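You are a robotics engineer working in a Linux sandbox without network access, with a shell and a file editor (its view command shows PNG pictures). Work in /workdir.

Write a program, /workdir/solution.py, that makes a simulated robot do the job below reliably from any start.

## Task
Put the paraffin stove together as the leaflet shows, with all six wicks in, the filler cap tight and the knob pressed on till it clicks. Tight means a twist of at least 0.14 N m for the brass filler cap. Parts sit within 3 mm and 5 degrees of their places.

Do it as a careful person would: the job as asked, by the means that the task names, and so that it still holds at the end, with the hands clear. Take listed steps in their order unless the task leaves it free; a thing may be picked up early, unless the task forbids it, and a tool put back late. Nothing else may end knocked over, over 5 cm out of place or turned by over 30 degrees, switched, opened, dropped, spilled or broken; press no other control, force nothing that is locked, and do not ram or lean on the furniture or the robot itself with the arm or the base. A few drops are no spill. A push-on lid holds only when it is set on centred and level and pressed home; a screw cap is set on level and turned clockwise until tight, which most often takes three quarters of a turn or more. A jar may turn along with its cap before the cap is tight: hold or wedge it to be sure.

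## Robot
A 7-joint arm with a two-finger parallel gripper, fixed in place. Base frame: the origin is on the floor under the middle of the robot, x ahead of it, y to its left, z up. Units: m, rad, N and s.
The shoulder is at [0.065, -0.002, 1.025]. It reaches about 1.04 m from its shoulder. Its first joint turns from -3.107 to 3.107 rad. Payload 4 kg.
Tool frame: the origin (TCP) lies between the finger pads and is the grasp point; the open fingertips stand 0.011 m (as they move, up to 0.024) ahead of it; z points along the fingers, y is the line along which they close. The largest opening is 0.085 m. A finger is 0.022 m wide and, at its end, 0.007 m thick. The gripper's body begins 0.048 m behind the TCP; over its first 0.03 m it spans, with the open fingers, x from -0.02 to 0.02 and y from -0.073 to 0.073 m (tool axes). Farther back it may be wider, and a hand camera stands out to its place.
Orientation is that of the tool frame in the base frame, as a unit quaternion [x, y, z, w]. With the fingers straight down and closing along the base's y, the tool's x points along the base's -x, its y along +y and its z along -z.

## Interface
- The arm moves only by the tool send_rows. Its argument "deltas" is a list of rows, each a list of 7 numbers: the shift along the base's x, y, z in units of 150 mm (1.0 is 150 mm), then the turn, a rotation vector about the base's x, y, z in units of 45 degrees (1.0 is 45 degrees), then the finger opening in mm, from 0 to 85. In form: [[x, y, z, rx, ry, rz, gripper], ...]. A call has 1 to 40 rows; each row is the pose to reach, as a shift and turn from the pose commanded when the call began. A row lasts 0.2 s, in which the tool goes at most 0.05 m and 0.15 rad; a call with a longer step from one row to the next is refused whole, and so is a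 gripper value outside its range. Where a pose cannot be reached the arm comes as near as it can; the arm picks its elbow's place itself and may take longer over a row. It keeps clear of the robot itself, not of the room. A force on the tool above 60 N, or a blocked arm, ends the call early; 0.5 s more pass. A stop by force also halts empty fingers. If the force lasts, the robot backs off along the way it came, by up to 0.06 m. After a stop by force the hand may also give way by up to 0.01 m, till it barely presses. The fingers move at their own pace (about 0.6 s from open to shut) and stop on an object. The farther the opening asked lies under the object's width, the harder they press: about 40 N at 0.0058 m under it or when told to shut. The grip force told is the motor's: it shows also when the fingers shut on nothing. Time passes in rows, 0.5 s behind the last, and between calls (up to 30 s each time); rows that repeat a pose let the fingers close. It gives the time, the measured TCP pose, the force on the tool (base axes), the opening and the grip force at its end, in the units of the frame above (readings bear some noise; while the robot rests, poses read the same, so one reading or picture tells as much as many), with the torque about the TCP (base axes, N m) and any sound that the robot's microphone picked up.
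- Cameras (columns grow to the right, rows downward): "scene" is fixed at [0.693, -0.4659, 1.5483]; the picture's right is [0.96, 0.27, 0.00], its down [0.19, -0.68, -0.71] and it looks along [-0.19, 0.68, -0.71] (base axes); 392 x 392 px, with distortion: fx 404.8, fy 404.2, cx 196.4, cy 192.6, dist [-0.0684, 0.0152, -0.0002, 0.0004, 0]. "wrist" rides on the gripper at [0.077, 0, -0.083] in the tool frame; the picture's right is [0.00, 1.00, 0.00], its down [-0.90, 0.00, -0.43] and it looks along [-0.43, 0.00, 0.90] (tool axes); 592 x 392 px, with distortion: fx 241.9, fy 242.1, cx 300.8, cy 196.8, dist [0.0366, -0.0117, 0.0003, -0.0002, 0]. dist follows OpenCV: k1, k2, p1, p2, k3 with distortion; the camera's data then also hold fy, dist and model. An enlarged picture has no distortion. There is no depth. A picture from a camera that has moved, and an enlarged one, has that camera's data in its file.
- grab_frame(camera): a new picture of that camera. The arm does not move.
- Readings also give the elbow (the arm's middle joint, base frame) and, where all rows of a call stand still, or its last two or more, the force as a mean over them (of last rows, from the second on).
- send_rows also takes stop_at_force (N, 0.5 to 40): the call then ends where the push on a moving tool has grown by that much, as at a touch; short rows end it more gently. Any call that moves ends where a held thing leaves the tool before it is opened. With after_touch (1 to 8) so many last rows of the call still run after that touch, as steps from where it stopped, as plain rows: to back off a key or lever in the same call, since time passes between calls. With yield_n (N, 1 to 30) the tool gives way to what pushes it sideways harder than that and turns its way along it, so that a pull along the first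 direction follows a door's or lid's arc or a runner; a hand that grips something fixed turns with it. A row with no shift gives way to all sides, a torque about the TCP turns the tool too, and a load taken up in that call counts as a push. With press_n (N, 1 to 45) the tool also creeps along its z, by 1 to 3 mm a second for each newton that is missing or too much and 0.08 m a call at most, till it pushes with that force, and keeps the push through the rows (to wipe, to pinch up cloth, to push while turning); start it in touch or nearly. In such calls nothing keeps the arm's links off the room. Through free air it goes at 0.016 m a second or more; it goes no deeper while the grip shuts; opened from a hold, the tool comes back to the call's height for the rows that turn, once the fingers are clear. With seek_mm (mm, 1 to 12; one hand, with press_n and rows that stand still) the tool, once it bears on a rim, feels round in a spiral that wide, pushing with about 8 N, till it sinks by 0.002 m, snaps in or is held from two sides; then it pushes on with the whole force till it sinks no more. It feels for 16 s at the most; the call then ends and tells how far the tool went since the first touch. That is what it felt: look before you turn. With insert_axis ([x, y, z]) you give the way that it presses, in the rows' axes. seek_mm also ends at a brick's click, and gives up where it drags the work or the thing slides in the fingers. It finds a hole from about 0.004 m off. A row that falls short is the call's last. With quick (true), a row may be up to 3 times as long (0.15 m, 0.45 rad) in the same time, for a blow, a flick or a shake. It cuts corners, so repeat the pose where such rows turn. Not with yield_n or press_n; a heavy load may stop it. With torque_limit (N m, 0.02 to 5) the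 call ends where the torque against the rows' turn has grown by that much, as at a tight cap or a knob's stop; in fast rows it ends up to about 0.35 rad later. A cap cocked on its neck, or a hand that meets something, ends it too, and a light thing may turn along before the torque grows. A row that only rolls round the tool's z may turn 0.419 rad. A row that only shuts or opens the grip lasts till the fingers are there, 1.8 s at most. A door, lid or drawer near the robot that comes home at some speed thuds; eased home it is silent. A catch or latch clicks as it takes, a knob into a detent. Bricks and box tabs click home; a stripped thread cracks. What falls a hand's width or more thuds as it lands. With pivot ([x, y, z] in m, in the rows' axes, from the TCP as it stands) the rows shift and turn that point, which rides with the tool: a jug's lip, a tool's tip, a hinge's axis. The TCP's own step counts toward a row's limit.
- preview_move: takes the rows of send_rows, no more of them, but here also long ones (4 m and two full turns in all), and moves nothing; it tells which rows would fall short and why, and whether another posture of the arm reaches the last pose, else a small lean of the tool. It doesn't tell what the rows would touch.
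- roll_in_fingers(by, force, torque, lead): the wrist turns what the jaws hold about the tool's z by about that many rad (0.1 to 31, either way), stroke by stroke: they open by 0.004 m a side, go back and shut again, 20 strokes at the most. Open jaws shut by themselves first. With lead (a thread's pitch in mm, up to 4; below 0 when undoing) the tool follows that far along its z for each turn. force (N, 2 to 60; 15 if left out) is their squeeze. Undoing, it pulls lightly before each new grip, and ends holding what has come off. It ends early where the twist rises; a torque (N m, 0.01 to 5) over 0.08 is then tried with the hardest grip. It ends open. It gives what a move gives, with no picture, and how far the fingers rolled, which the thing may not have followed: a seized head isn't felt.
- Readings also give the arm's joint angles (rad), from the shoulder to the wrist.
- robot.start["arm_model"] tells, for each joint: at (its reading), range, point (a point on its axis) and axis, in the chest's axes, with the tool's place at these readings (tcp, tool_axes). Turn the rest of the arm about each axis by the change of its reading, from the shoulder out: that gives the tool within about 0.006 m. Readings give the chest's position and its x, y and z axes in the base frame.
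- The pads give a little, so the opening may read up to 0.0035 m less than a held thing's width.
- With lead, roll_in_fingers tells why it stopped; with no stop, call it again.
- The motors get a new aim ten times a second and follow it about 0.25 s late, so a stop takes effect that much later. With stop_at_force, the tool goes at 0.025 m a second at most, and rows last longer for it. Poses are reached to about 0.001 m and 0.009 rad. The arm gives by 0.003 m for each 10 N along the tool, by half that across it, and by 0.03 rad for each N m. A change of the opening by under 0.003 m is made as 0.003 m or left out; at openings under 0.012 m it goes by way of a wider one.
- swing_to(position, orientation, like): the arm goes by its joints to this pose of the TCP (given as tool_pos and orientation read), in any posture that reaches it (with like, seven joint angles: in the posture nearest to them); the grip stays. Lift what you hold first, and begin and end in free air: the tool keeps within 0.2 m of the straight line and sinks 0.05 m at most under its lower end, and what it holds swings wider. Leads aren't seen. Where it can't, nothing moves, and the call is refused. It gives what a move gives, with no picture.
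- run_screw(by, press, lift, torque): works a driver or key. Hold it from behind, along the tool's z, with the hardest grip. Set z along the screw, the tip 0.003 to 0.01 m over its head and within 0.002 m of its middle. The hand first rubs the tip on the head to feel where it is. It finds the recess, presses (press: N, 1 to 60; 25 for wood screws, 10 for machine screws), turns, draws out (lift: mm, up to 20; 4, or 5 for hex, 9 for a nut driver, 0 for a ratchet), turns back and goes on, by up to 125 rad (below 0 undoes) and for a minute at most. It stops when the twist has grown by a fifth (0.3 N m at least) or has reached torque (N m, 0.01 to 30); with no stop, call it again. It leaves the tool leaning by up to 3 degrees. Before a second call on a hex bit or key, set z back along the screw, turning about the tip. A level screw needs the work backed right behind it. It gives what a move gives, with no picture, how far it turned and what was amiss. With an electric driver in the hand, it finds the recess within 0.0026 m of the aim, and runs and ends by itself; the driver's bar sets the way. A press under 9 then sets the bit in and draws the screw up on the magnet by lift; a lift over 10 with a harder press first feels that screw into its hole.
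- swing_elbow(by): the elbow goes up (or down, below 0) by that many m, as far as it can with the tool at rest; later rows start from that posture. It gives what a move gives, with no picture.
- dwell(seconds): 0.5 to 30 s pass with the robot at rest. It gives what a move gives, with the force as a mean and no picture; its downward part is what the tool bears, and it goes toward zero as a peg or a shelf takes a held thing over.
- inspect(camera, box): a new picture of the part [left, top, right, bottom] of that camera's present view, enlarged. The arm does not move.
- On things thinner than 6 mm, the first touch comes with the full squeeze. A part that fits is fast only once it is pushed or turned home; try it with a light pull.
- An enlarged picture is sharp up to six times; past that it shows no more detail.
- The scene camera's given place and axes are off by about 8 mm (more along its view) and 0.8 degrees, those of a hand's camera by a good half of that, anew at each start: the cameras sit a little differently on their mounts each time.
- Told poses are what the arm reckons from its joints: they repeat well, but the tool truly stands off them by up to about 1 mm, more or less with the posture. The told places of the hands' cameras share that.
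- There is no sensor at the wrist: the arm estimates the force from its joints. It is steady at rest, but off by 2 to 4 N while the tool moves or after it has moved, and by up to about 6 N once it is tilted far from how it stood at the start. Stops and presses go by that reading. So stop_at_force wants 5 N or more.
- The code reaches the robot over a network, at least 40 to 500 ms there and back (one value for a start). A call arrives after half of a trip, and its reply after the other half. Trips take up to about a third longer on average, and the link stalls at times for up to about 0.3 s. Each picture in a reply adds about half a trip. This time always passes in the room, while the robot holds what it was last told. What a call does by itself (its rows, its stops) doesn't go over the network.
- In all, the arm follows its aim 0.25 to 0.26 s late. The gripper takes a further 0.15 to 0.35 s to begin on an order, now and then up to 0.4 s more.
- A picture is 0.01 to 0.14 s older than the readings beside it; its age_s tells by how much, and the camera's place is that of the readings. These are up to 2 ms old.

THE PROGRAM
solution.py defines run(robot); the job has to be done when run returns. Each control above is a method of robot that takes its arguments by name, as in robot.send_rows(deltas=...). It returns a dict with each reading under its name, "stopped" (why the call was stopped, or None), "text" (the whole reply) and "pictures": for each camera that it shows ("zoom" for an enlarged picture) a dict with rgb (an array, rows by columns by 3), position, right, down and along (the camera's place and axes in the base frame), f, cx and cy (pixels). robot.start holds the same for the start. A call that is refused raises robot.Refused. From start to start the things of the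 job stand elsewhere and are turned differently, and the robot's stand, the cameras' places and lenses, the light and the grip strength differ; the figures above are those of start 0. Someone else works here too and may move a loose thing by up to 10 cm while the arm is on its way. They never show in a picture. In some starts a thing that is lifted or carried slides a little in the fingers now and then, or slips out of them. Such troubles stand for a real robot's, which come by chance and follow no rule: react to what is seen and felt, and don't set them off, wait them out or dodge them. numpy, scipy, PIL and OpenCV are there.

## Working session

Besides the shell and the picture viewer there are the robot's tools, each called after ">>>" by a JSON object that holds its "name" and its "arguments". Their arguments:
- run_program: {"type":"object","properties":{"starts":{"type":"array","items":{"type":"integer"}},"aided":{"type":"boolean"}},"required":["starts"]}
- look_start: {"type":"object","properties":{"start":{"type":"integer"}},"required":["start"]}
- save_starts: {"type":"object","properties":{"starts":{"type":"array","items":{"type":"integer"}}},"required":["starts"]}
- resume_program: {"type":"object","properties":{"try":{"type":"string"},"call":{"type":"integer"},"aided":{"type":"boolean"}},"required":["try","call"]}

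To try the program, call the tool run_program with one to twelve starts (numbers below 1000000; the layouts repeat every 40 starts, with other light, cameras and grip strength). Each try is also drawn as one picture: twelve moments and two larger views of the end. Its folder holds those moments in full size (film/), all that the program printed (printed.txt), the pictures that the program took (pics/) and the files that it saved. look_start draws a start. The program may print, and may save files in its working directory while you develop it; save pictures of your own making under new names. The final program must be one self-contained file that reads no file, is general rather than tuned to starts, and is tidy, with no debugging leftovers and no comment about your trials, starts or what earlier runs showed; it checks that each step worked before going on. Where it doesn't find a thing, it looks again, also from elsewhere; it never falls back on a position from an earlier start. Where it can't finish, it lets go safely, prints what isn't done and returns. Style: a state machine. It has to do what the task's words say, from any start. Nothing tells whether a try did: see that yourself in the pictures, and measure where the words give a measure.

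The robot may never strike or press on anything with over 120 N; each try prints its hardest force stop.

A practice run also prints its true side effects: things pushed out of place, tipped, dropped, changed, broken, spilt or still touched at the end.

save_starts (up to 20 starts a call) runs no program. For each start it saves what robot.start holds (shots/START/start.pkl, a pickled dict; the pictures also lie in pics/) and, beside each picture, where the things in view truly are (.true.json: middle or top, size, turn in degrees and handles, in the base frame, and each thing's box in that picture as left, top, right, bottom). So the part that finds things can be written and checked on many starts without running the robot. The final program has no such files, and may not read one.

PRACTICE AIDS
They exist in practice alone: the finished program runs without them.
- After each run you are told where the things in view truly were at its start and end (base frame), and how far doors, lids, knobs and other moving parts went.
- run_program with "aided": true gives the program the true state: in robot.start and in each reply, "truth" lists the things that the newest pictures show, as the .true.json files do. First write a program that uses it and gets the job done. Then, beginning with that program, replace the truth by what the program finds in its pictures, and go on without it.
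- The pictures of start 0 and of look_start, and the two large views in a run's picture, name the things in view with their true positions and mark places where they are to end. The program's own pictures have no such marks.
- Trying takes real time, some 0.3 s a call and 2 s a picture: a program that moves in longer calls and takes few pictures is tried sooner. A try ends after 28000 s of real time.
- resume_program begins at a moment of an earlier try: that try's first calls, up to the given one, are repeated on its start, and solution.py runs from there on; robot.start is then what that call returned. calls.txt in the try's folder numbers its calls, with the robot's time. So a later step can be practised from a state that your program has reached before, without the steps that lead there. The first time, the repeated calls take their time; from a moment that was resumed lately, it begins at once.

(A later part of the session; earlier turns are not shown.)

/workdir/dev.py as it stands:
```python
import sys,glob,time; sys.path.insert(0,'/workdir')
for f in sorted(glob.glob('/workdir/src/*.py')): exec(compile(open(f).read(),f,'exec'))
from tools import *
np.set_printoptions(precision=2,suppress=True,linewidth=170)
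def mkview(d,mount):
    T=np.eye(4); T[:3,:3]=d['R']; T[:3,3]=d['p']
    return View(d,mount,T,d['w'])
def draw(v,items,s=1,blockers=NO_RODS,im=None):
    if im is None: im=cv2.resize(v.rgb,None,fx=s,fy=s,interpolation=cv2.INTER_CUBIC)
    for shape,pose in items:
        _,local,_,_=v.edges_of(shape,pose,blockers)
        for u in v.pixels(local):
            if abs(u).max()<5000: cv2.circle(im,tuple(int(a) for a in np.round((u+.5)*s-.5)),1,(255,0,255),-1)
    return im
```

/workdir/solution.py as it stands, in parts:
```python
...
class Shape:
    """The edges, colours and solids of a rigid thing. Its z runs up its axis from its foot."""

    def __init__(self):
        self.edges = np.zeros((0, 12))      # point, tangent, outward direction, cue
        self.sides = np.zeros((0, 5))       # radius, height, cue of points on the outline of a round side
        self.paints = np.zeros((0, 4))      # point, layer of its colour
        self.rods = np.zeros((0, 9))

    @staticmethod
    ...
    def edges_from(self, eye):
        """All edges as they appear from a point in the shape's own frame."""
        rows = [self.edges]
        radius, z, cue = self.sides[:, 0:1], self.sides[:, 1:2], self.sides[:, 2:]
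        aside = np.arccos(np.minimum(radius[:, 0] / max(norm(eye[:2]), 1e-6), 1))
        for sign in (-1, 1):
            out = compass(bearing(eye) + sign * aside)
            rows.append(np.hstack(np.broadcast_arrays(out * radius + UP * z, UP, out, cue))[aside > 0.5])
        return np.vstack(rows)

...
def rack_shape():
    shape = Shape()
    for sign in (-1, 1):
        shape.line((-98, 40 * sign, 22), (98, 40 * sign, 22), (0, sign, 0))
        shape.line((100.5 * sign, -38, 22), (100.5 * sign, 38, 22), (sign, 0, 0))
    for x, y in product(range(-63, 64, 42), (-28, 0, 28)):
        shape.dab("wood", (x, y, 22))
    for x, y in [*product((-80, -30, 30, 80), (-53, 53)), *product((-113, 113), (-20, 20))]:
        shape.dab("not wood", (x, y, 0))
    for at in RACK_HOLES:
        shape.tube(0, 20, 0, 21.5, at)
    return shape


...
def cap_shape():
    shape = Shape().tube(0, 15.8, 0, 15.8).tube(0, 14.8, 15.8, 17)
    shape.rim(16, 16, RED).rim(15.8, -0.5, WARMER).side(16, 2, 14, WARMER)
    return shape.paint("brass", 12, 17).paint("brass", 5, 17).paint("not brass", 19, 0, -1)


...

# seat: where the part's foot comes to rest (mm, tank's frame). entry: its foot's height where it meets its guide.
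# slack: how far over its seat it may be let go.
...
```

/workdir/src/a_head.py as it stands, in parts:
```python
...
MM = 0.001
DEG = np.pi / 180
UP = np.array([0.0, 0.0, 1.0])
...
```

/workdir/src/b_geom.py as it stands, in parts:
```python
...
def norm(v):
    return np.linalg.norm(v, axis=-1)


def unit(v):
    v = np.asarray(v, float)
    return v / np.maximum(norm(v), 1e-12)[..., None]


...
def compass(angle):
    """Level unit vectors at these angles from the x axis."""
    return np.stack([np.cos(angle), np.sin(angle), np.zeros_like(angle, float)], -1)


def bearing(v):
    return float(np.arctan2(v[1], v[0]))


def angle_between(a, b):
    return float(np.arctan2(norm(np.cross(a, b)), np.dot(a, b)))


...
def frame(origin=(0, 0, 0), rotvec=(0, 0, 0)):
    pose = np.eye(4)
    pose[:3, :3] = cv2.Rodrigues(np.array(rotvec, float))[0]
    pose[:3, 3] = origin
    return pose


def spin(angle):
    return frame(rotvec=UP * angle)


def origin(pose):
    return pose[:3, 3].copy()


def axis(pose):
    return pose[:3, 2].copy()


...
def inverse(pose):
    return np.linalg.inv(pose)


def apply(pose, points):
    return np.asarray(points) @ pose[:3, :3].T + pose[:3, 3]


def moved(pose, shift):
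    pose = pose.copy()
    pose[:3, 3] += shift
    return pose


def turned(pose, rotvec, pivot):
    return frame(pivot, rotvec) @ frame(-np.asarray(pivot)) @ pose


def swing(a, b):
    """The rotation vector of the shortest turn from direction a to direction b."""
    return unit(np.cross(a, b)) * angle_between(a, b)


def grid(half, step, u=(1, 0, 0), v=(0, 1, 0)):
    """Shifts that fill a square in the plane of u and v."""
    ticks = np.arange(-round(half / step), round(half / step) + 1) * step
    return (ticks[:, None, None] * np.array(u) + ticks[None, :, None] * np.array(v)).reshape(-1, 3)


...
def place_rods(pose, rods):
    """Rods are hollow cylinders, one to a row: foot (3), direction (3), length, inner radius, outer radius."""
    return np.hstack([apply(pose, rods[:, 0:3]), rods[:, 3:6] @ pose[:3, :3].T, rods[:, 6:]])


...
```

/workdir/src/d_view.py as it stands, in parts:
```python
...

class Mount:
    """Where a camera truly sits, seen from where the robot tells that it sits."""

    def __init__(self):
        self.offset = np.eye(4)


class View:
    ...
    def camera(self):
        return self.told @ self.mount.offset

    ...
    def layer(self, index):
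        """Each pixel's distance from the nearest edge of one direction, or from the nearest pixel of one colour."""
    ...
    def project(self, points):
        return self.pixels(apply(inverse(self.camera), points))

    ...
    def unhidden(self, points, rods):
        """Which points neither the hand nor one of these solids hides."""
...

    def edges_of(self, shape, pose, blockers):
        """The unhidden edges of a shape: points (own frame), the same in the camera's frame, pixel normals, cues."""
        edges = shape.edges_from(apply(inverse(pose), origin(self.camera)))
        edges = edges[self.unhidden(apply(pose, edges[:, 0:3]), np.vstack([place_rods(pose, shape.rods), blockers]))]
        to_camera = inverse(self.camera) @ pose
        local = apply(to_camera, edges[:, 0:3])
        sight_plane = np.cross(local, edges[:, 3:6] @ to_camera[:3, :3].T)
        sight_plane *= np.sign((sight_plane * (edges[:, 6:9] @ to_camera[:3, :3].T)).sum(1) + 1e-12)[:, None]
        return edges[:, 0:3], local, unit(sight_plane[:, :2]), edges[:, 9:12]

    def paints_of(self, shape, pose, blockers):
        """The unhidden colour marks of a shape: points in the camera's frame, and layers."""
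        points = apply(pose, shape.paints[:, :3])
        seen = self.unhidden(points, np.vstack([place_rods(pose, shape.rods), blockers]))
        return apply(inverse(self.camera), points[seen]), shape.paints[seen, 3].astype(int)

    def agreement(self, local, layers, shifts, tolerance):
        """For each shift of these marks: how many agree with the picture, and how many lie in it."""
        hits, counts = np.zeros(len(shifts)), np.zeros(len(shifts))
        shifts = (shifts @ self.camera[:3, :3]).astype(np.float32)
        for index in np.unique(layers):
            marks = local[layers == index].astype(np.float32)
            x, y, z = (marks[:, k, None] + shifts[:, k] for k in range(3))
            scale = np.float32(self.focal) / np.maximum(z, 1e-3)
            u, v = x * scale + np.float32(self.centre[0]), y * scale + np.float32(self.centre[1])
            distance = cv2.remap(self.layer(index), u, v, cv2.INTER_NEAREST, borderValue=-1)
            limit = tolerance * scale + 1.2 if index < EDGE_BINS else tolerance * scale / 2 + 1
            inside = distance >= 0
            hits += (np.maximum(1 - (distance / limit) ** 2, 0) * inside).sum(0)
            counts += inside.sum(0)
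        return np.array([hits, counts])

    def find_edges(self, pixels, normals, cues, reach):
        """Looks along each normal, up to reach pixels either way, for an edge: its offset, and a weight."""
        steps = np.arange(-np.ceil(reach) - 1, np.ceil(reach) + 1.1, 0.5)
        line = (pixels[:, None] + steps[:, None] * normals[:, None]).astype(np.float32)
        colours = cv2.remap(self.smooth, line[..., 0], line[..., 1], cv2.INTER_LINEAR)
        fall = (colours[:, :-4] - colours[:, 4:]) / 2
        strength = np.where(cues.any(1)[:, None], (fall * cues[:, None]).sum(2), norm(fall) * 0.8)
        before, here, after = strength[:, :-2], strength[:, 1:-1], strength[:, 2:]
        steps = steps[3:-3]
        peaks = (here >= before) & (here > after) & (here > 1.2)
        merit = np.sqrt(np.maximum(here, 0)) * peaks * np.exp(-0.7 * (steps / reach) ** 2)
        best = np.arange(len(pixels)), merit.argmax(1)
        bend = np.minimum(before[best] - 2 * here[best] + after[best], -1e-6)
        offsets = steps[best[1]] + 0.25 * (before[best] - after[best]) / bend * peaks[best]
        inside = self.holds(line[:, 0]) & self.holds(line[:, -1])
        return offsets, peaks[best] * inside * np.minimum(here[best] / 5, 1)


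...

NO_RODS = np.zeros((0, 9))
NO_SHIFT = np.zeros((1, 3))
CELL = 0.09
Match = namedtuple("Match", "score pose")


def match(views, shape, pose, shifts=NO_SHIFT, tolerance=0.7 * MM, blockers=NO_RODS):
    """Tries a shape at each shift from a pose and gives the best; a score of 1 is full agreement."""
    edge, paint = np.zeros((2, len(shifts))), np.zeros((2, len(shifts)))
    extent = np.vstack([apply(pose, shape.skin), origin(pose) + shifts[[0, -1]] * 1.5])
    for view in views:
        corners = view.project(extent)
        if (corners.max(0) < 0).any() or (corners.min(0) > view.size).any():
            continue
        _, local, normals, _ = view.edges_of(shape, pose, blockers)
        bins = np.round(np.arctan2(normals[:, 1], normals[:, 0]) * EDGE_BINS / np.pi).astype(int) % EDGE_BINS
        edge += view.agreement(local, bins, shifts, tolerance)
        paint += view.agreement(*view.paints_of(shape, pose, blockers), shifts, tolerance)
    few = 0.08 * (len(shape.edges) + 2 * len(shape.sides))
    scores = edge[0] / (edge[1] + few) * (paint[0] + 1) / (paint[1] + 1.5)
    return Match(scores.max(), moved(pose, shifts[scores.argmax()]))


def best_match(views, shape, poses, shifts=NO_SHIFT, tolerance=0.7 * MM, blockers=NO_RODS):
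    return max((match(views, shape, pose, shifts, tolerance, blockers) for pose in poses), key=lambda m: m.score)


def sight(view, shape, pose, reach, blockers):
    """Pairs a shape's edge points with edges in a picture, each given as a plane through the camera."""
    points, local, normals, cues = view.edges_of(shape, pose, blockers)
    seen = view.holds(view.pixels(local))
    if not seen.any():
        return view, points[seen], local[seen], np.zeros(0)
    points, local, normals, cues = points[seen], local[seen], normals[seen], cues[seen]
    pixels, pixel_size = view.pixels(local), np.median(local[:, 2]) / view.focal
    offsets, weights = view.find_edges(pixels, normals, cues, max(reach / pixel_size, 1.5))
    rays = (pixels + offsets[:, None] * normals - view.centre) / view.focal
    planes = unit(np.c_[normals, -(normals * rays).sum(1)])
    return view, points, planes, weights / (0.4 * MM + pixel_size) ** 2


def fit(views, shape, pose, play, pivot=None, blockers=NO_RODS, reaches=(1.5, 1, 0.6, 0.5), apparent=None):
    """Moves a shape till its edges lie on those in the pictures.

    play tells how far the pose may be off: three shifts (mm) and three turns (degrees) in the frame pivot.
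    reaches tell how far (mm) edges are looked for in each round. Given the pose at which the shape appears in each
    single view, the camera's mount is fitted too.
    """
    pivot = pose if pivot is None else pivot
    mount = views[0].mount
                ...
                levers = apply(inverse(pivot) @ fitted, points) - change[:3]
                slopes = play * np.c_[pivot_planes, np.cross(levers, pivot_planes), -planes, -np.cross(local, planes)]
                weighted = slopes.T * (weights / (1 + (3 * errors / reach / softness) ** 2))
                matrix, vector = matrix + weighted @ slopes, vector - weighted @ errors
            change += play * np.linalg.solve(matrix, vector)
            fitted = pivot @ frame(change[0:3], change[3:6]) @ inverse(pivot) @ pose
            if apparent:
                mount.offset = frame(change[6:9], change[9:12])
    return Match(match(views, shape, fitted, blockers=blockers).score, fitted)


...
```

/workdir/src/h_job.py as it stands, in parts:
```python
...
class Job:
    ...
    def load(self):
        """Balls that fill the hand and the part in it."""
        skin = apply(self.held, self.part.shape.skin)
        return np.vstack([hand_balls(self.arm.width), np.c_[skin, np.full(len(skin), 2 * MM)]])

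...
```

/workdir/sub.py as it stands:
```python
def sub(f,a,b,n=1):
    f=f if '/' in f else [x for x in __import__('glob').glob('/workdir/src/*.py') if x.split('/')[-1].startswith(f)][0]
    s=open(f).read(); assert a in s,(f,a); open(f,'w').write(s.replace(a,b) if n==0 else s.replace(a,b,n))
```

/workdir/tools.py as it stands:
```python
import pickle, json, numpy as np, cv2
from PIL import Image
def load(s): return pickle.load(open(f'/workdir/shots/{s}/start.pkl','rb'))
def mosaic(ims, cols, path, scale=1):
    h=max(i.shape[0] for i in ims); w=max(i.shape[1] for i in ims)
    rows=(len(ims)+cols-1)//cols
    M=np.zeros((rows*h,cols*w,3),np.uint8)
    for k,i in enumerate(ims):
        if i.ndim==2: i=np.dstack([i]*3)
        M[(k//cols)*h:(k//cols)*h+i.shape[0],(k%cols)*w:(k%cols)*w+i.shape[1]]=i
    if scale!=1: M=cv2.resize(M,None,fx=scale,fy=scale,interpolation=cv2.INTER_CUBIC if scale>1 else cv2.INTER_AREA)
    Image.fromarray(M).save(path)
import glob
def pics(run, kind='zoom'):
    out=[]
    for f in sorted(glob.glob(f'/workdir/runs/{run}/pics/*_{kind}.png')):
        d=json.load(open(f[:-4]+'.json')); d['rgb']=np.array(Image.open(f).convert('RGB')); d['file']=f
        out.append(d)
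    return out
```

View /workdir/tmp/show.png

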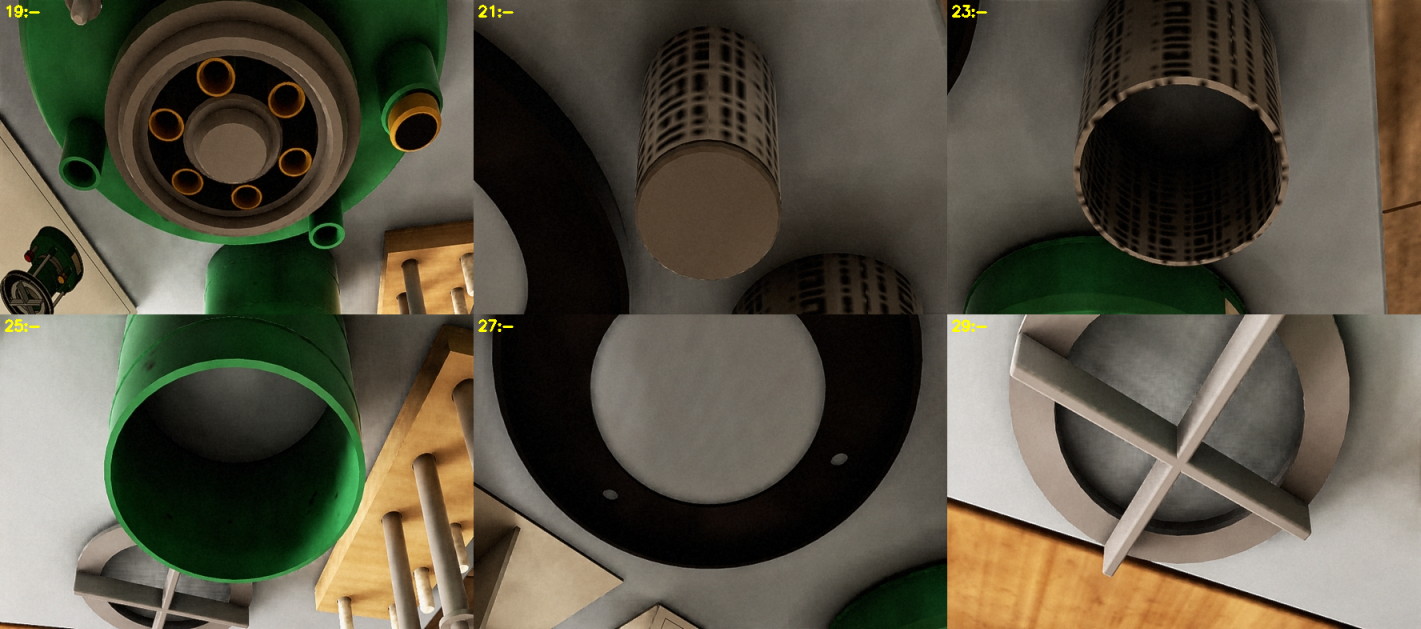

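```bash
cd /workdir; ls shots | tr '\n' ' '; python - <<'E'
import json,glob,pickle,numpy as np
np.set_printoptions(precision=3,suppress=True,linewidth=200)
S=np.array([0.065,-0.002])
R={}
for s in range(20):
    T={}
    for f in glob.glob(f'shots/{s}/pics/*.true.json'):
        d=json.load(open(f)); d=d.get('things',d) if isinstance(d,dict) else d
        for t in d: T[(t['name'],tuple(np.round(t.get('centre',t.get('top')),2)))]=t
    for (n,c),t in T.items(): R.setdefault(n,[]).append(np.hypot(*(np.array(c[:2])-S)))
for n,v in R.items(): print(n,len(v),np.round([min(v),np.median(v),max(v)],2))
print(t)
for r in sorted(glob.glob('runs/018*')):
    P=pickle.load(open(r+'/photos.pkl','rb')); last={}
    for i,p in enumerate(P):
        T=p['truth'] or []; T=T.get('things',[]) if isinstance(T,dict) else T
        for t in T:
            if t['name'] in('cotton wick','stove leg'): continue
            c=np.array(t['centre'])
            if t['name'] in last and np.linalg.norm(c-last[t['name']][0])>.012 and abs(c[2]-last[t['name']][0][2])<.002 and c[2]<.80: print(r,t['name'],last[t['name']][1:],i,p['clock'],(c-last[t['name']][0])*1e3,'tool',p['tool'][:3,3]-c)
            last[t['name']]=(c,i,p['clock'])
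E
grep -h -B3 -A3 TROUBLE runs/018*/printed.txt | cut -c1-200 | head -70
```

```text
0 1 10 11 12 13 14 15 16 17 18 19 2 3 4 5 6 7 8 9 stove tank 20 [0.47 0.57 0.67]
cotton wick 117 [0.37 0.5  0.67]
stove leg 60 [0.4  0.5  0.63]
inner burner sleeve 20 [0.41 0.55 0.72]
outer burner sleeve 20 [0.37 0.49 0.6 ]
green chimney 20 [0.57 0.64 0.75]
black top ring 20 [0.56 0.69 0.8 ]
pan support 20 [0.65 0.76 0.9 ]
brass filler cap 20 [0.51 0.6  0.74]
red wick knob 2 [0.55 0.57 0.59]
{'name': 'brass filler cap', 'centre': [0.647, 0.026, 0.748], 'size': [0.032, 0.032, 0.017], 'yaw': 39.0, 'tilt': 0, 'foot_top_z': [0.74, 0.757], 'box': [306, 156, 316, 166]}
     fit chimney v [29] score 0.77 (285.6 531.8 -0.0) tilt 0.0 yaw 0.0
>> take_hold chimney t=134 cpu=38 call=65
   !! stopped in row 6: the held thing left the tool; the commanded pose is now the measured one | None | F [-1.2 -2.2  0. ] w 0.0 tcp [334.3 500.1 920.4] q [ 0.8  0.7 -0.5  1.4  0.4  1.  -0.3] []
LOG 2 TROUBLE chimney the fingers are empty t 140.4
LOG  after: true-est [ -33.3   24.9 -180.9] tilt 0 yaw -47.0 ft [0.74, 0.835] from [334.3 500.1 920.4]
>> approach wick t=147 cpu=38 call=74
     grip cost 10.75 rel -74 pitch 25 (121.5 467.4 5.0) tilt 0.0 yaw 129.7
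--
     fit outer sleeve v [73] score 0.58 (438.8 204.6 -0.1) tilt 0.0 yaw 0.0
>> take_hold outer sleeve t=346 cpu=41 call=208
   !! stopped in row 8: the held thing left the tool; the commanded pose is now the measured one | None | F [ 0.5 -1.9 -0.7] w 0.0 tcp [457.6 166.1 934.2] q [ 0.   0.3 -0.4  1.9  0.2  0.8 -0. ] []
LOG 14 TROUBLE outer sleeve the fingers are empty t 352.2
LOG  after: true-est [  14.4  -29.1 -184.2] tilt 14 yaw -34.0 ft [0.736, 0.834] from [457.6 166.1 934.2]
>> approach inner sleeve t=358 cpu=41 call=217
     grip cost 0.32 rel 19 pitch 15 (471.7 77.4 -0.2) tilt 0.0 yaw 0.0
--
     fit wick v [24] score 0.51 (149.8 461.5 5.0) tilt 0.0 yaw 135.3
>> take_hold wick t=116 cpu=38 call=49
   !! stopped in row 10: the held thing left the tool; the commanded pose is now the measured one | thud | F [ 0.6  0.1 -0.6] w 0.0 tcp [142.8 459.7 963.6] q [ 1.6  0.4 -0.   1.7  0.5  1.  -1.7] []
LOG 1 TROUBLE wick the fingers are empty t 124.1
LOG  after: true-est [ -23.8   32.3 -218.6] tilt 0 yaw -45.0 ft [0.745, 0.799] from [142.8 459.7 963.6]
>> approach chimney t=133 cpu=38 call=58
     grip cost 0.07 rel 3 pitch 10 (325.7 511.8 0.0) tilt 0.0 yaw 0.0
--
     fit wick v [67] score 0.34 (119.7 491.8 5.0) tilt 0.0 yaw 135.3
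     fit wick v [67] score 0.26 (121.4 552.1 5.0) tilt 0.0 yaw 135.3
     fit wick v [67] score 0.31 (90.4 520.9 5.0) tilt 0.0 yaw 135.3
LOG 11 TROUBLE wick too many failures t 338.4
LOG  after: true-est [  63.8    6.  -234.2] tilt 0 yaw -45.0 ft [0.745, 0.799] from [115.2 426.  979.2]
>> approach chimney t=347 cpu=44 call=183
     grip cost 0.07 rel 3 pitch 10 (328.4 512.0 -0.1) tilt 0.0 yaw 0.0
--
     fit wick v [76] score 0.39 (119.5 491.8 5.0) tilt 0.0 yaw 135.2
     fit wick v [76] score 0.23 (121.4 552.2 5.0) tilt 0.0 yaw 135.2
     fit wick v [76] score 0.30 (90.3 520.8 5.0) tilt 0.0 yaw 135.2
LOG 13 TROUBLE wick too many failures t 384.7
LOG  after: true-est [  64.3    4.8 -234. ] tilt 0 yaw -45.0 ft [0.745, 0.799] from [114.7 427.2 979. ]
>> approach outer sleeve t=393 cpu=45 call=210
     grip cost 0.05 rel 1 pitch 10 (466.9 142.9 -0.0) tilt 0.0 yaw 0.0
--
     fit wick v [90] score 0.33 (119.7 492.2 5.0) tilt 0.0 yaw 135.3
     fit wick v [90] score 0.27 (121.5 552.5 5.0) tilt 0.0 yaw 135.3
     fit wick v [90] score 0.30 (90.2 521.4 5.0) tilt 0.0 yaw 135.3
LOG 16 TROUBLE wick too many failures t 458.8
LOG  after: true-est [  64.2    5.8 -234.6] tilt 0 yaw -45.0 ft [0.745, 0.799] from [114.8 426.2 979.6]
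>> approach chimney t=467 cpu=47 call=253
     grip cost 0.07 rel 3 pitch 10 (330.8 512.3 -0.1) tilt 0.0 yaw 0.0
--
     fit wick v [99] score 0.33 (119.7 491.9 5.0) tilt 0.0 yaw 135.3
     fit wick v [99] score 0.21 (121.4 552.1 5.0) tilt 0.0 yaw 135.3
     fit wick v [99] score 0.28 (88.4 523.0 5.0) tilt 0.0 yaw 135.3
LOG 18 TROUBLE wick too many failures t 505.4
LOG  after: true-est [  64.5    5.5 -234.1] tilt 0 yaw -45.0 ft [0.745, 0.799] from [114.5 426.5 979.1]
>> approach outer sleeve t=514 cpu=48 call=280
     grip cost 0.05 rel 1 pitch 10 (468.0 141.1 -0.0) tilt 0.0 yaw 0.0
--
     fit wick v [113] score 0.39 (119.6 492.1 5.0) tilt 0.0 yaw 135.2
     fit wick v [113] score 0.22 (121.6 552.3 5.0) tilt 0.0 yaw 135.2
     fit wick v [113] score 0.25 (90.1 521.3 5.0) tilt 0.0 yaw 135.2
LOG 21 TROUBLE wick too many failures t 579.9
LOG  after: true-est [  64.1    5.5 -234.2] tilt 0 yaw -45.0 ft [0.745, 0.799] from [114.9 426.5 979.2]
>> approach chimney t=588 cpu=50 call=323
     grip cost 0.07 rel 3 pitch 10 (330.9 511.4 -0.1) tilt 0.0 yaw 0.0
--
     fit wick v [122] score 0.42 (118.8 492.5 5.0) tilt 0.0 yaw 135.2
     fit wick v [122] score 0.23 (121.2 552.3 5.0) tilt 0.0 yaw 135.2
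     fit wick v [122] score 0.28 (90.1 520.9 5.0) tilt 0.0 yaw 135.2
LOG 23 TROUBLE wick too many failures t 625.9
LOG  after: true-est [  64.2    5.4 -234.3] tilt 0 yaw -45.0 ft [0.745, 0.799] from [114.8 426.6 979.3]
>> approach outer sleeve t=634 cpu=51 call=350Traceback (most recent call last):
  File "<stdin>", line 14, in <module>
FileNotFoundError: [Errno 2] No such file or directory: 'runs/018_start0/photos.pkl'
```

```bash
cd /workdir; cp -r src src_v1; python - <<'E'
from sub import sub
# ---------- geometry
sub('b_','''def hand_down(''','''def tilt_of(pose):
    return angle_between(axis(pose), UP)


def hand_down(''')
sub('b_','''def azimuth_of(point):''','''def pitch_of(tool):
    return float(np.arctan2(tool[2, 0], -tool[2, 2]))


def azimuth_of(point):''')
sub('b_','''def behind_rods(''','''def columns_over(rods):
    """Upright columns that cover these rods, one to a row: x, y, radius, top."""
    columns = []
    for rod in rods:
        slant = norm(rod[3:5])
        lower, upper = sorted([rod[0:3], rod[0:3] + rod[3:6] * rod[6]], key=lambda end: end[2])
        for x, y, z in np.linspace(upper, lower, round(slant * rod[6] / max(rod[8], 8 * MM)) + 1):
            columns.append([x, y, rod[8], z + rod[8] * slant])
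    return np.reshape(columns, (-1, 4))


def behind_rods(''')
E
cat > src/c_shapes.py <<'E'


# ---------------------------------------------------------------- what the things look like

COLOURS = {
    "red": lambda r, g, b: (r > 2.2 * g + 8) & (r > 2.2 * b + 8),
    "brass": lambda r, g, b: (r > 1.15 * g) & (r < 2.2 * g) & (r > 2.4 * b + 8),
    "green": lambda r, g, b: (g > 1.45 * r + 3) & (g > 1.15 * b),
    "wood": lambda r, g, b: (r > 1.02 * g) & (g > 1.15 * b) & (r < 4 * b) & (r > 90),
    "white": lambda r, g, b: (b > 0.72 * r) & (r > 0.97 * b) & (r > 140),
    "pale": lambda r, g, b: (b > 0.5 * r) & (r > 0.97 * b) & (g < 1.15 * r) & (r > 55),
    "black": lambda r, g, b: (r < 55) & (g < 45) & (b < 45) & (g < 1.3 * r + 4),
    "dull": lambda r, g, b: (r < 2 * b + 5) & (b < r + 2) & (g < 1.05 * r + 2) & (g > 0.7 * r) & (r > 20) & (r < 170),
    "grey": lambda r, g, b: (r < 1.5 * b + 10) & (b < 1.4 * r + 10) & (g < 1.25 * r + 8) & (g > 0.7 * r - 8),
}
COLOURS.update({"not " + name: lambda r, g, b, test=COLOURS[name]: ~test(r, g, b) for name in ("red", "brass", "wood")})
EDGE_BINS = 8

# An edge's cue is the mix of red, green and blue that is stronger inside the edge than outside it.
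ANY, LIGHT, RED, GREEN = np.zeros(3), unit([1, 1, 1]), np.array([1, 0, 0]), np.array([0, 1, 0])
REDDER, GREENER, WARMER = unit([1, -1, 0]), unit([-1, 1, 0]), unit([1, 0, -1])


def circle(count):
    return compass((np.arange(count) + 0.5) * 2 * np.pi / count)


def marks_round(radius):
    """The directions in which a circle of this radius (mm) is sampled."""
    return circle(int(np.clip(8 * np.sqrt(radius), 12, 60)))


def layer_of(colour):
    return EDGE_BINS + list(COLOURS).index(colour)


class Shape:
    """The edges, colours and solids of a rigid thing. Its z runs up its axis from its foot."""

    def __init__(self):
        self.edges = np.zeros((0, 12))      # point, tangent, outward direction, cue
        self.sides = np.zeros((0, 5))       # radius, height, cue of points on the outline of a round side
        self.paints = np.zeros((0, 4))      # point, layer of its colour
        self.halos = []                     # radius, layer of a colour that shows all round the thing
        self.rods = np.zeros((0, 9))
        self._surfaces = {}

    def _add_edges(self, points, tangents, outward, cue):
        rows = np.hstack(np.broadcast_arrays(points * MM, tangents, outward, cue))
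        self.edges = np.vstack([self.edges, rows])
        return self

    def rim(self, radius, z, cue=ANY, at=0):
        out = marks_round(radius)
        return self._add_edges(at + out * radius + UP * z, np.cross(UP, out), out, cue)

    def line(self, a, b, outward):
        along = np.subtract(b, a)
        return self._add_edges(np.linspace(a, b, int(norm(along) / 7) + 2), unit(along), unit(outward), ANY)

    def side(self, radius, bottom, top, cue=ANY):
        heights = np.linspace(bottom, top, int(1.5 * np.sqrt(top - bottom)) + 1)
        self.sides = np.vstack([self.sides] + [[radius * MM, z * MM, *cue] for z in heights])
        return self

    def dab(self, colour, *points):
        self.paints = np.vstack([self.paints, np.c_[np.multiply(points, MM), np.full(len(points), layer_of(colour))]])
        return self

    def paint(self, colour, radius, *heights, at=0):
        return self.dab(colour, *[at + out * radius + UP * z for z in heights for out in marks_round(radius)[::2]])

    def halo(self, colour, radius):
        self.halos.append((radius * MM, layer_of(colour)))
        return self

    def rod(self, a, b, inner, outer):
        along = np.subtract(b, a)
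        row = [*np.multiply(a, MM), *unit(along), norm(along) * MM, inner * MM, outer * MM]
        self.rods = np.vstack([self.rods, row])
        return self

    def tube(self, inner, outer, bottom, top, at=0):
        return self.rod(at + UP * bottom, at + UP * top, inner, outer)

    def include(self, other, pose):
        """Adds the rims, colours and solids of another shape at a pose."""
        turn = pose[:3, :3].T
        edges = other.edges
        self.edges = np.vstack([self.edges, np.c_[apply(pose, edges[:, 0:3]), edges[:, 3:6] @ turn,
                                                  edges[:, 6:9] @ turn, edges[:, 9:12]]])
        self.paints = np.vstack([self.paints, np.c_[apply(pose, other.paints[:, :3]), other.paints[:, 3]]])
        self.rods = np.vstack([self.rods, place_rods(pose, other.rods)])

    def edges_from(self, eye):
        """All edges as they appear from a point in the shape's own frame."""
        rows = [self.edges]
        radius, z, cue = self.sides[:, 0:1], self.sides[:, 1:2], self.sides[:, 2:]
        aside = np.arccos(np.minimum(radius[:, 0] / max(norm(eye[:2]), 1e-6), 1))
        for sign in (-1, 1):
            out = compass(bearing(eye) + sign * aside)
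            rows.append(np.hstack(np.broadcast_arrays(out * radius + UP * z, UP, out, cue))[aside > 0.5])
        return np.vstack(rows)

    def halos_from(self, eye):
        """The colour marks round the shape as it appears from a point in its own frame."""
        ring = apply(frame(rotvec=swing(UP, eye - self.middle)), circle(24))
        marks = [np.c_[self.middle + ring * radius, np.full(len(ring), layer)] for radius, layer in self.halos]
        return np.reshape(marks, (-1, 4))

    def surface(self, spacing):
        """Points on the sides and ends of the solids, at most this far apart."""
        if spacing not in self._surfaces:
            points = []
            for rod in self.rods:
                length, inner, outer = rod[6:9]
                rings = [(outer, z) for z in np.linspace(0, length, int(length / spacing) + 2)]
                rings += product(np.arange(outer - spacing, inner, -spacing), (0, length))
                own = [circle(int(2 * np.pi * radius / spacing) + 6) * radius + UP * z for radius, z in rings]
                points.append(apply(frame(rod[0:3], swing(UP, rod[3:6])), np.vstack(own)))
            self._surfaces[spacing] = np.vstack(points)
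        return self._surfaces[spacing]

    @property
    def skin(self):
        return self.surface(30 * MM)

    @cached_property
    def middle(self):
        return (self.skin.min(0) + self.skin.max(0)) / 2

    @cached_property
    def extent(self):
        return norm(self.skin - self.middle).max()


DECK = 85
TUBES = [33 * compass(angle * DEG) for angle in range(0, 360, 60)]
SOCKETS = [82 * compass(angle * DEG) for angle in (90, 210, 330)]
NECK = 84 * compass(-90 * DEG)
SPINDLE = 84 * compass(30 * DEG)
RACK_HOLES = [np.array([x, y, 5.0]) for x in range(-84, 85, 42) for y in (-22, 22)]


def tank_shape():
    shape = Shape().tube(0, 104, 0, 48).tube(0, 95, 48, 56).tube(0, 78, 56, 60)
    shape.tube(0, 24.5, 56, DECK).tube(0, 16.4, DECK, 92).tube(41.1, 61.5, 56, DECK).tube(47.7, 52.4, DECK, 92)
    shape.tube(0, 3, 56, 99, SPINDLE).tube(0, 7, 56, 87, SPINDLE).tube(0, 11, 56, 100, NECK)
    shape.rim(16.4, 92).rim(41.1, DECK, -LIGHT).rim(52.4, 92).rim(61.5, DECK, REDDER)
    shape.rim(104.1, 48, GREENER).rim(8.7, 100, -RED, NECK).rim(11, 100, RED, NECK)
    shape.paint("green", 72, 62).paint("green", 92, 57).paint("brass", 10, 100, at=NECK)
    for at in TUBES:
        shape.rim(8.56, DECK, RED, at).tube(5.3, 8.56, 56, DECK, at)
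    for at in SOCKETS:
        shape.rim(7.96, DECK, -GREEN, at).rim(10.6, DECK, GREEN, at).tube(6.3, 10.6, 56, DECK, at)
    return shape


def rack_shape():
    shape = Shape()
    for sign in (-1, 1):
        shape.line((-98, 40 * sign, 22), (98, 40 * sign, 22), (0, sign, 0))
        shape.line((100.5 * sign, -38, 22), (100.5 * sign, 38, 22), (sign, 0, 0))
        for y in (7.5 * sign, 22 * sign, 29 * sign):
            shape.rod((-100, y, 11), (100, y, 11), 0, 11)
    for x, y in product(range(-63, 64, 42), (-28, 0, 28)):
        shape.dab("wood", (x, y, 22))
    for x, y in [*product((-80, -30, 30, 80), (-53, 53)), *product((-113, 113), (-20, 20))]:
        shape.dab("not wood", (x, y, 0))
    return shape


def knob_shape():
    shape = Shape().tube(0, 13.9, 0, 16.5).tube(0, 12.4, 16.5, 18)
    shape.rim(13.9, 16.5, RED).rim(13.9, 0, REDDER).rim(4, 0, -RED).side(14.2, 2, 15, REDDER)
    return shape.paint("red", 10, 0, 18).paint("red", 4, 18).paint("red", 14, 8).halo("not red", 19.5)


def cap_shape():
    shape = Shape().tube(0, 15.8, 0, 15.8).tube(0, 14.8, 15.8, 17)
    shape.rim(16, 16, RED).rim(15.8, -0.5, WARMER).rim(12, 0, -RED).side(16, 2, 14, WARMER)
    shape.paint("brass", 12, 17).paint("brass", 5, 17).paint("brass", 16, 8).paint("brass", 14.5, 0)
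    return shape.halo("not brass", 21)


def wick_shape():
    shape = Shape().tube(0, 5, 3, 52).tube(0, 4, 0, 54)
    shape.rim(4, 54.2).rim(4.95, 16.6).rim(5, 3.8).side(4.95, 19, 51).side(4.95, 5, 15)
    return shape.paint("pale", 2.5, 54).paint("pale", 5, 28, 38, 48).paint("brass", 5, 5, 9, 13)


def inner_shape():
    shape = Shape().tube(0, 23, 0, 59).tube(0, 22, 59, 60)
    shape.rim(21.9, 60.2).rim(23, 58).rim(22.9, 0).rim(20, 0).side(23, 4, 56)
    return shape.paint("dull", 17, 60).paint("dull", 8, 60).paint("dull", 23, 20, 40)


def outer_shape():
    shape = Shape().tube(41.5, 44.4, 0, 70)
    shape.rim(41.5, 70).rim(44.4, 70).rim(41.5, 0).rim(44.4, 0).side(44.4, 4, 66)
    return shape.paint("grey", 43, 0, 70)


def chimney_shape():
    shape = Shape().tube(56.1, 59, 0, 95)
    shape.rim(56.1, 95, -GREEN).rim(59, 95).rim(56.1, 0, -GREENER).rim(59, 0, GREENER).side(59, 4, 91, GREENER)
    return shape.paint("green", 57.5, 0, 95).paint("green", 59, 45).paint("green", 56, 45)


def leg_shape():
    shape = Shape().tube(0, 6, 0, 132).tube(0, 9, 132, 135).tube(0, 4, 135, 139).tube(0, 2, 139, 147)
    shape.rim(8.9, 135).rim(4.1, 135.4).rim(1, 147).rim(6, 1.8).side(5.95, 4, 66).side(5.95, 70, 128)
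    return shape.paint("grey", 6.5, 135).paint("grey", 6, 30, 60, 90)


def ring_shape():
    shape = Shape().tube(61.9, 104.8, 0, 4).tube(101.4, 104.8, 4, 16.6)
    shape.rim(61.9, 0, LIGHT).rim(61.9, 4, LIGHT).rim(104.8, 16.6, -LIGHT).rim(104.8, 0, -LIGHT)
    for at in SOCKETS:
        shape.rim(4.7, 3, ANY, at)
    return shape.paint("black", 70, 0, 4).paint("black", 95, 0, 4)


def pan_shape():
    shape = Shape().tube(52.7, 71, 0, 10.6).rim(52.7, 10.6).rim(71, 10.6).paint("grey", 62, 0, 10.6)
    for quarter in range(4):
        along, across = compass(quarter * 90 * DEG), compass((quarter + 1) * 90 * DEG)
        shape.rod(UP * 28.5, UP * 28.5 + along * 71, 0, 2.5).rod(UP * 20, UP * 20 + along * 71, 0, 2.5)
        for out in (across, -across):
            shape.line(along * 8 + out * 2.5 + UP * 31, along * 68 + out * 2.5 + UP * 31, out)
    return shape


# A way to hold a part. The pads close along the shape's y on the point contact (mm), where it is width (mm) thick.
# The angle between the fingers and the part's axis lies within leans (degrees).
Hold = namedtuple("Hold", "leans contact width")


def by_the_wall(leans, radius, z, width):
    return [Hold(leans, (0, side * radius, z), width) for side in (1, -1)]


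class Kind:
    """A kind of thing and how it is handled.

    symmetry: the turn (degrees) about its axis after which it looks the same; 0 if it is round.
    lean: the angle (degrees) between the fingers and its axis that suits it best.
    grip_turn: its holds are as good after any turn about its axis by a multiple of this angle (degrees).
    tilts: the angles (degrees) between its axis and the vertical at which it rests on a bare table.
    """

    def __init__(self, name, shape, holds=(), symmetry=0, lean=10, grip_turn=15, tilts=(0, 90, 180)):
        self.name, self.shape, self.holds, self.tilts = name, shape, holds, tilts
        self.symmetry, self.lean, self.grip_turn = symmetry * DEG, lean * DEG, grip_turn * DEG


TANK = Kind("tank", tank_shape(), symmetry=360, tilts=[0])
RACK = Kind("rack", rack_shape(), symmetry=180, tilts=[0])
KNOB = Kind("knob", knob_shape(), [Hold((0, 120), (0, 0, 11), 27.5), Hold((125, 180), (0, 0, 7), 27.5)])
CAP = Kind("filler cap", cap_shape(), [Hold((0, 120), (0, 0, 10.5), 31.6), Hold((125, 180), (0, 0, 6.5), 31.6)])
WICK = Kind("wick", wick_shape(), lean=15,
            holds=[Hold((0, 30), (0, 0, 48), 10), Hold((35, 130), (0, 0, 42), 10), Hold((135, 180), (0, 0, 10), 10)])
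INNER = Kind("inner sleeve", inner_shape(), lean=15,
             holds=[Hold((0, 30), (0, 0, 46), 45), Hold((35, 130), (0, 0, 40), 45), Hold((135, 180), (0, 0, 16), 45)])
OUTER = Kind("outer sleeve", outer_shape(), by_the_wall((0, 20), 43, 61, 4) + by_the_wall((25, 50), 43, 59, 4),
             tilts=(0, 90))
CHIMNEY = Kind("chimney", chimney_shape(), by_the_wall((0, 50), 57.5, 84, 2.5), tilts=(0, 90))
LEG = Kind("leg", leg_shape(), lean=15, tilts=(0, 90),
           holds=[Hold((0, 25), (0, 0, 128), 17.7), Hold((40, 130), (0, 0, 105), 12)])
RING = Kind("top ring", ring_shape(), by_the_wall((0, 0), 103.1, 12.5, 2.5) + by_the_wall((5, 10), 103.1, 14.4, 2.5),
            symmetry=120, lean=0, tilts=[0])
PAN = Kind("pan support", pan_shape(), [Hold((0, 45), (-24, 0, 20), 6)], symmetry=90, lean=25, grip_turn=90, tilts=[0])

# seat: where the part's foot comes to rest (mm, tank's frame). entry: its foot's height where it meets its guide.
# drop: from how far over its seat it slides home by itself.
Step = namedtuple("Step", "kind seat entry drop")
STEPS = [
    Step(KNOB, SPINDLE + UP * 89.4, 99, 0),
    Step(CAP, NECK + UP * 92, 100, 0),
    *[Step(WICK, TUBES[k] + UP * 55, 85, 20) for k in (1, 2, 0, 3, 5, 4)],
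    Step(INNER, UP * DECK, 109, 0),
    Step(OUTER, UP * DECK, 109, 0),
    Step(CHIMNEY, UP * DECK, 106, 0),
    *[Step(LEG, at + UP * 55, 85, 14) for at in SOCKETS],
    Step(RING, UP * 190, 202, 0),
    Step(PAN, UP * 188, 200, 0),
]
E
python - <<'E'
import sys; sys.path.insert(0,'/workdir')
from sub import sub
s=open('/workdir/src/d_view.py').read()
a=s.index('    def edges_of('); b=s.index('    def find_edges(')
s=s[:a]+'''    def edges_of(self, shape, pose, blockers):
        """The edges of a shape that are not hidden."""
        edges = shape.edges_from(apply(inverse(pose), origin(self.camera)))
        edges = edges[self.unhidden(apply(pose, edges[:, 0:3]), np.vstack([place_rods(pose, shape.rods), blockers]))]
        to_camera = inverse(self.camera) @ pose
        local = apply(to_camera, edges[:, 0:3])
        sight_plane = np.cross(unit(local), edges[:, 3:6] @ to_camera[:3, :3].T)
        sight_plane *= np.sign((sight_plane * (edges[:, 6:9] @ to_camera[:3, :3].T)).sum(1) + 1e-12)[:, None]
        return Edges(edges[:, 0:3], local, unit(sight_plane[:, :2]), edges[:, 9:12], norm(sight_plane))

    def paints_of(self, shape, pose, blockers):
        """The colour marks of a shape that are not hidden: points in the camera's frame, and layers."""
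        paints = np.vstack([shape.paints, shape.halos_from(apply(inverse(pose), origin(self.camera)))])
        points = apply(pose, paints[:, :3])
        seen = self.unhidden(points, np.vstack([place_rods(pose, shape.rods), blockers]))
        return apply(inverse(self.camera), points[seen]), paints[seen, 3].astype(int)

    def agreement(self, local, layers, weights, shifts, tolerance):
        """For each shift of these marks: the weight of those that agree with the picture, and of those in it."""
        hits, counts = np.zeros(len(shifts)), np.zeros(len(shifts))
        shifts = (shifts @ self.camera[:3, :3]).astype(np.float32)
        for index in np.unique(layers):
            marks, weight = local[layers == index].astype(np.float32), weights[layers == index].astype(np.float32)
            x, y, z = (marks[:, k, None] + shifts[:, k] for k in range(3))
            scale = np.float32(self.focal) / np.maximum(z, 1e-3)
            u, v = x * scale + np.float32(self.centre[0]), y * scale + np.float32(self.centre[1])
            distance = cv2.remap(self.layer(index), u, v, cv2.INTER_NEAREST, borderValue=-1)
            limit = np.float32(tolerance) * scale * (1 if index < EDGE_BINS else 0.5) + 1.2
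            inside = distance >= 0
            hits += weight @ (np.maximum(1 - (distance / limit) ** 2, 0) * inside)
            counts += weight @ inside
        return np.array([hits, counts])

'''+s[b:]
s=s.replace('''class Mount:''','''# Points on edges in a shape's frame and in the camera's, with their normals in the picture, their cues, and how much
# of their length shows.
Edges = namedtuple("Edges", "points local normals cues weights")


class Mount:''')
a=s.index('NO_RODS = '); b=s.index('def fit(')
s=s[:a]+'''NO_RODS = np.zeros((0, 9))
NO_SHIFT = np.zeros((1, 3))
CELL = 0.09


class Match(namedtuple("Match", "score size pose")):
    """A pose of a shape, the share of its edges and colours that the pictures confirm, and how much of it shows."""

    @property
    def merit(self):
        return (self.score - 0.1) * self.size


def best_of(matches):
    return max(matches, key=lambda found: found.merit, default=Match(0, 0, None))


def match(views, shape, pose, shifts=NO_SHIFT, tolerance=0.7 * MM, blockers=NO_RODS):
    """Tries a shape at each shift from a pose and gives the best."""
    edge, paint = np.zeros((2, len(shifts))), np.zeros((2, len(shifts)))
    box = np.array(list(product(*zip(shifts.min(0) - shape.extent, shifts.max(0) + shape.extent))))
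    for view in views:
        corners = view.project(apply(pose, shape.middle) + box)
        if (corners.max(0) < 0).any() or (corners.min(0) > view.size).any():
            continue
        edges = view.edges_of(shape, pose, blockers)
        bins = np.round(np.arctan2(*edges.normals.T[::-1]) * EDGE_BINS / np.pi).astype(int) % EDGE_BINS
        edge += view.agreement(edges.local, bins, edges.weights, shifts, tolerance)
        local, layers = view.paints_of(shape, pose, blockers)
        paint += view.agreement(local, layers, np.ones(len(layers)), shifts, tolerance)
    few = 0.06 * (len(shape.edges) + 2 * len(shape.sides))
    scores = edge[0] / (edge[1] + few) * (paint[0] + 1) / (paint[1] + 1.5)
    best = scores.argmax()
    return Match(scores[best], edge[1, best], moved(pose, shifts[best]))


def best_match(views, shape, poses, shifts=NO_SHIFT, tolerance=0.7 * MM, blockers=NO_RODS):
    return best_of(match(views, shape, pose, shifts, tolerance, blockers) for pose in poses)


def sight(view, shape, pose, reach, blockers):
    """Pairs a shape's edge points with edges in a picture, each given as a plane through the camera."""
    edges = view.edges_of(shape, pose, blockers)
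    points, local, normals, cues, weights = (part[view.holds(view.pixels(edges.local))] for part in edges)
    if not len(points):
        return view, points, local, weights
    pixels, pixel_size = view.pixels(local), np.median(local[:, 2]) / view.focal
    offsets, strengths = view.find_edges(pixels, normals, cues, max(reach / pixel_size, 1.5))
    rays = (pixels + offsets[:, None] * normals - view.centre) / view.focal
    planes = unit(np.c_[normals, -(normals * rays).sum(1)])
    return view, points, planes, weights * strengths / (0.4 * MM + pixel_size) ** 2


'''+s[b:]
a=s.index('    return Match(match(views, shape, fitted')
s=s[:a]+'''    return match(views, shape, fitted, blockers=blockers)


def scan(views, shape, stances, cells, step, count, ground=None, blockers=NO_RODS):
    """Tries a shape in each stance all over these cells, resting on the ground. Gives the best matches that differ."""
    found, best = [], []
    for cell, stance in product(cells, stances):
        pose, shifts = moved(stance, cell), grid(CELL / 2, step)
        if ground:
            lifts = ground.lifts(apply(pose, shape.surface(1.6 * step)), shifts)
            pose, shifts[:, 2] = moved(pose, UP * lifts.mean()), lifts - lifts.mean()
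        found.append(match(views, shape, pose, shifts, step * 0.7, blockers))
    for candidate in sorted(found, key=lambda other: -other.merit):
        if len(best) < count and all(abs(apply(candidate.pose, shape.skin) - apply(other.pose, shape.skin)).max()
                                     > 4 * step for other in best):
            best.append(candidate)
    return best


def settle(views, shape, pose, reach, turn=0.0, blockers=NO_RODS):
    """Fits a thing that rests as in this pose, but may stand up to reach away and be turned up to turn."""
    step = max(reach / 12, 0.8 * MM)
    poses = [turned(pose, UP * angle, apply(pose, shape.middle)) for angle in np.arange(-turn, turn + 1e-6, 2 * DEG)]
    rough = best_match(views, shape, poses, grid(reach, step), max(step, 1.2 * MM), blockers).pose
    play = (3, 3, 0.3, 0, 0, 2 if turn else 0)
    stayed, shifted = (fit(views, shape, start, play, frame(apply(start, shape.middle)), blockers)
                       for start in (pose, rough))
    return stayed if stayed.score > shifted.score - 0.02 else shifted


def polish(views, shape, pose, step, spins, blockers):
    """Fits a thing in all its freedoms, from a pose that is off by a step or two and by any of these spins."""
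    cube = np.array(list(product((-1, -0.5, 0, 0.5, 1), repeat=3)))
    pose = best_match(views, shape, [pose @ spin(angle) for angle in spins], cube * step, step * 0.7, blockers).pose
    for size in (step, 0.6 * step, 0.35 * step):
        turns = grid(1, 1) * size / shape.extent * 1.3
        poses = [pose @ turned(np.eye(4), turn, shape.middle) for turn in turns]
        pose = best_match(views, shape, poses, cube * size * 1.5, max(size * 0.7, MM), blockers).pose
    play = (2, 2, 2, 4, 4, 3 if len(spins) > 1 else 0)
    return fit(views, shape, pose, play, pose @ frame(shape.middle), blockers)
'''
open('/workdir/src/d_view.py','w').write(s)
sub('/workdir/dev.py',"_,local,_,_=v.edges_of(shape,pose,blockers)","local=v.edges_of(shape,pose,blockers).local")
E
grep -h "joints allow" runs/*/printed.txt | head -2; grep -h "out of reach" runs/*/printed.txt | cut -c1-700 | head -3
```

```text
joints allow a turn about the tool's z of: [6.109, -0.873]
STOP None [ 0.386  1.15   0.229  0.298 -0.017  2.051  0.504] ['out of reach, approached as far as the arm can: row 12 (row 12: joint 6 at its end (1 is at the shoulder); short by 0.002 m and 0.07 rad)', "joints allow a turn about the tool's z of: [3.665, -2.618]"]
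STOP None [ 0.386  1.15   0.229  0.298 -0.017  2.051  0.504] ['out of reach, approached as far as the arm can: row 12 (row 12: joint 6 at its end (1 is at the shoulder); short by 0.002 m and 0.07 rad)', "joints allow a turn about the tool's z of: [3.665, -2.618]"]
   !!  | thud | F [-1.   0.9  0.5] w 12.8 tcp [573.5 377.8 939.2] q [ 0.6  0.8 -0.3  1.   0.6  1.3  1.5] ["out of reach, approached as far as the arm can: row 1 (row 1: the arm can't take that pose from this posture; short by 0.0 m and 0.052 rad)", 'stops so far: 1']
   !!  | None | F [0.2 0.3 1.8] w 85.3 tcp [ 400.5  212.8 1041.2] q [ 0.2  0.8 -0.5  1.   0.1  2.  -0.5] ['out of reach, approached as far as the arm can: row 18 (row 18: joint 6 at its end (1 is at the shoulder); short by 0.005 m and 0.087 rad)']
```

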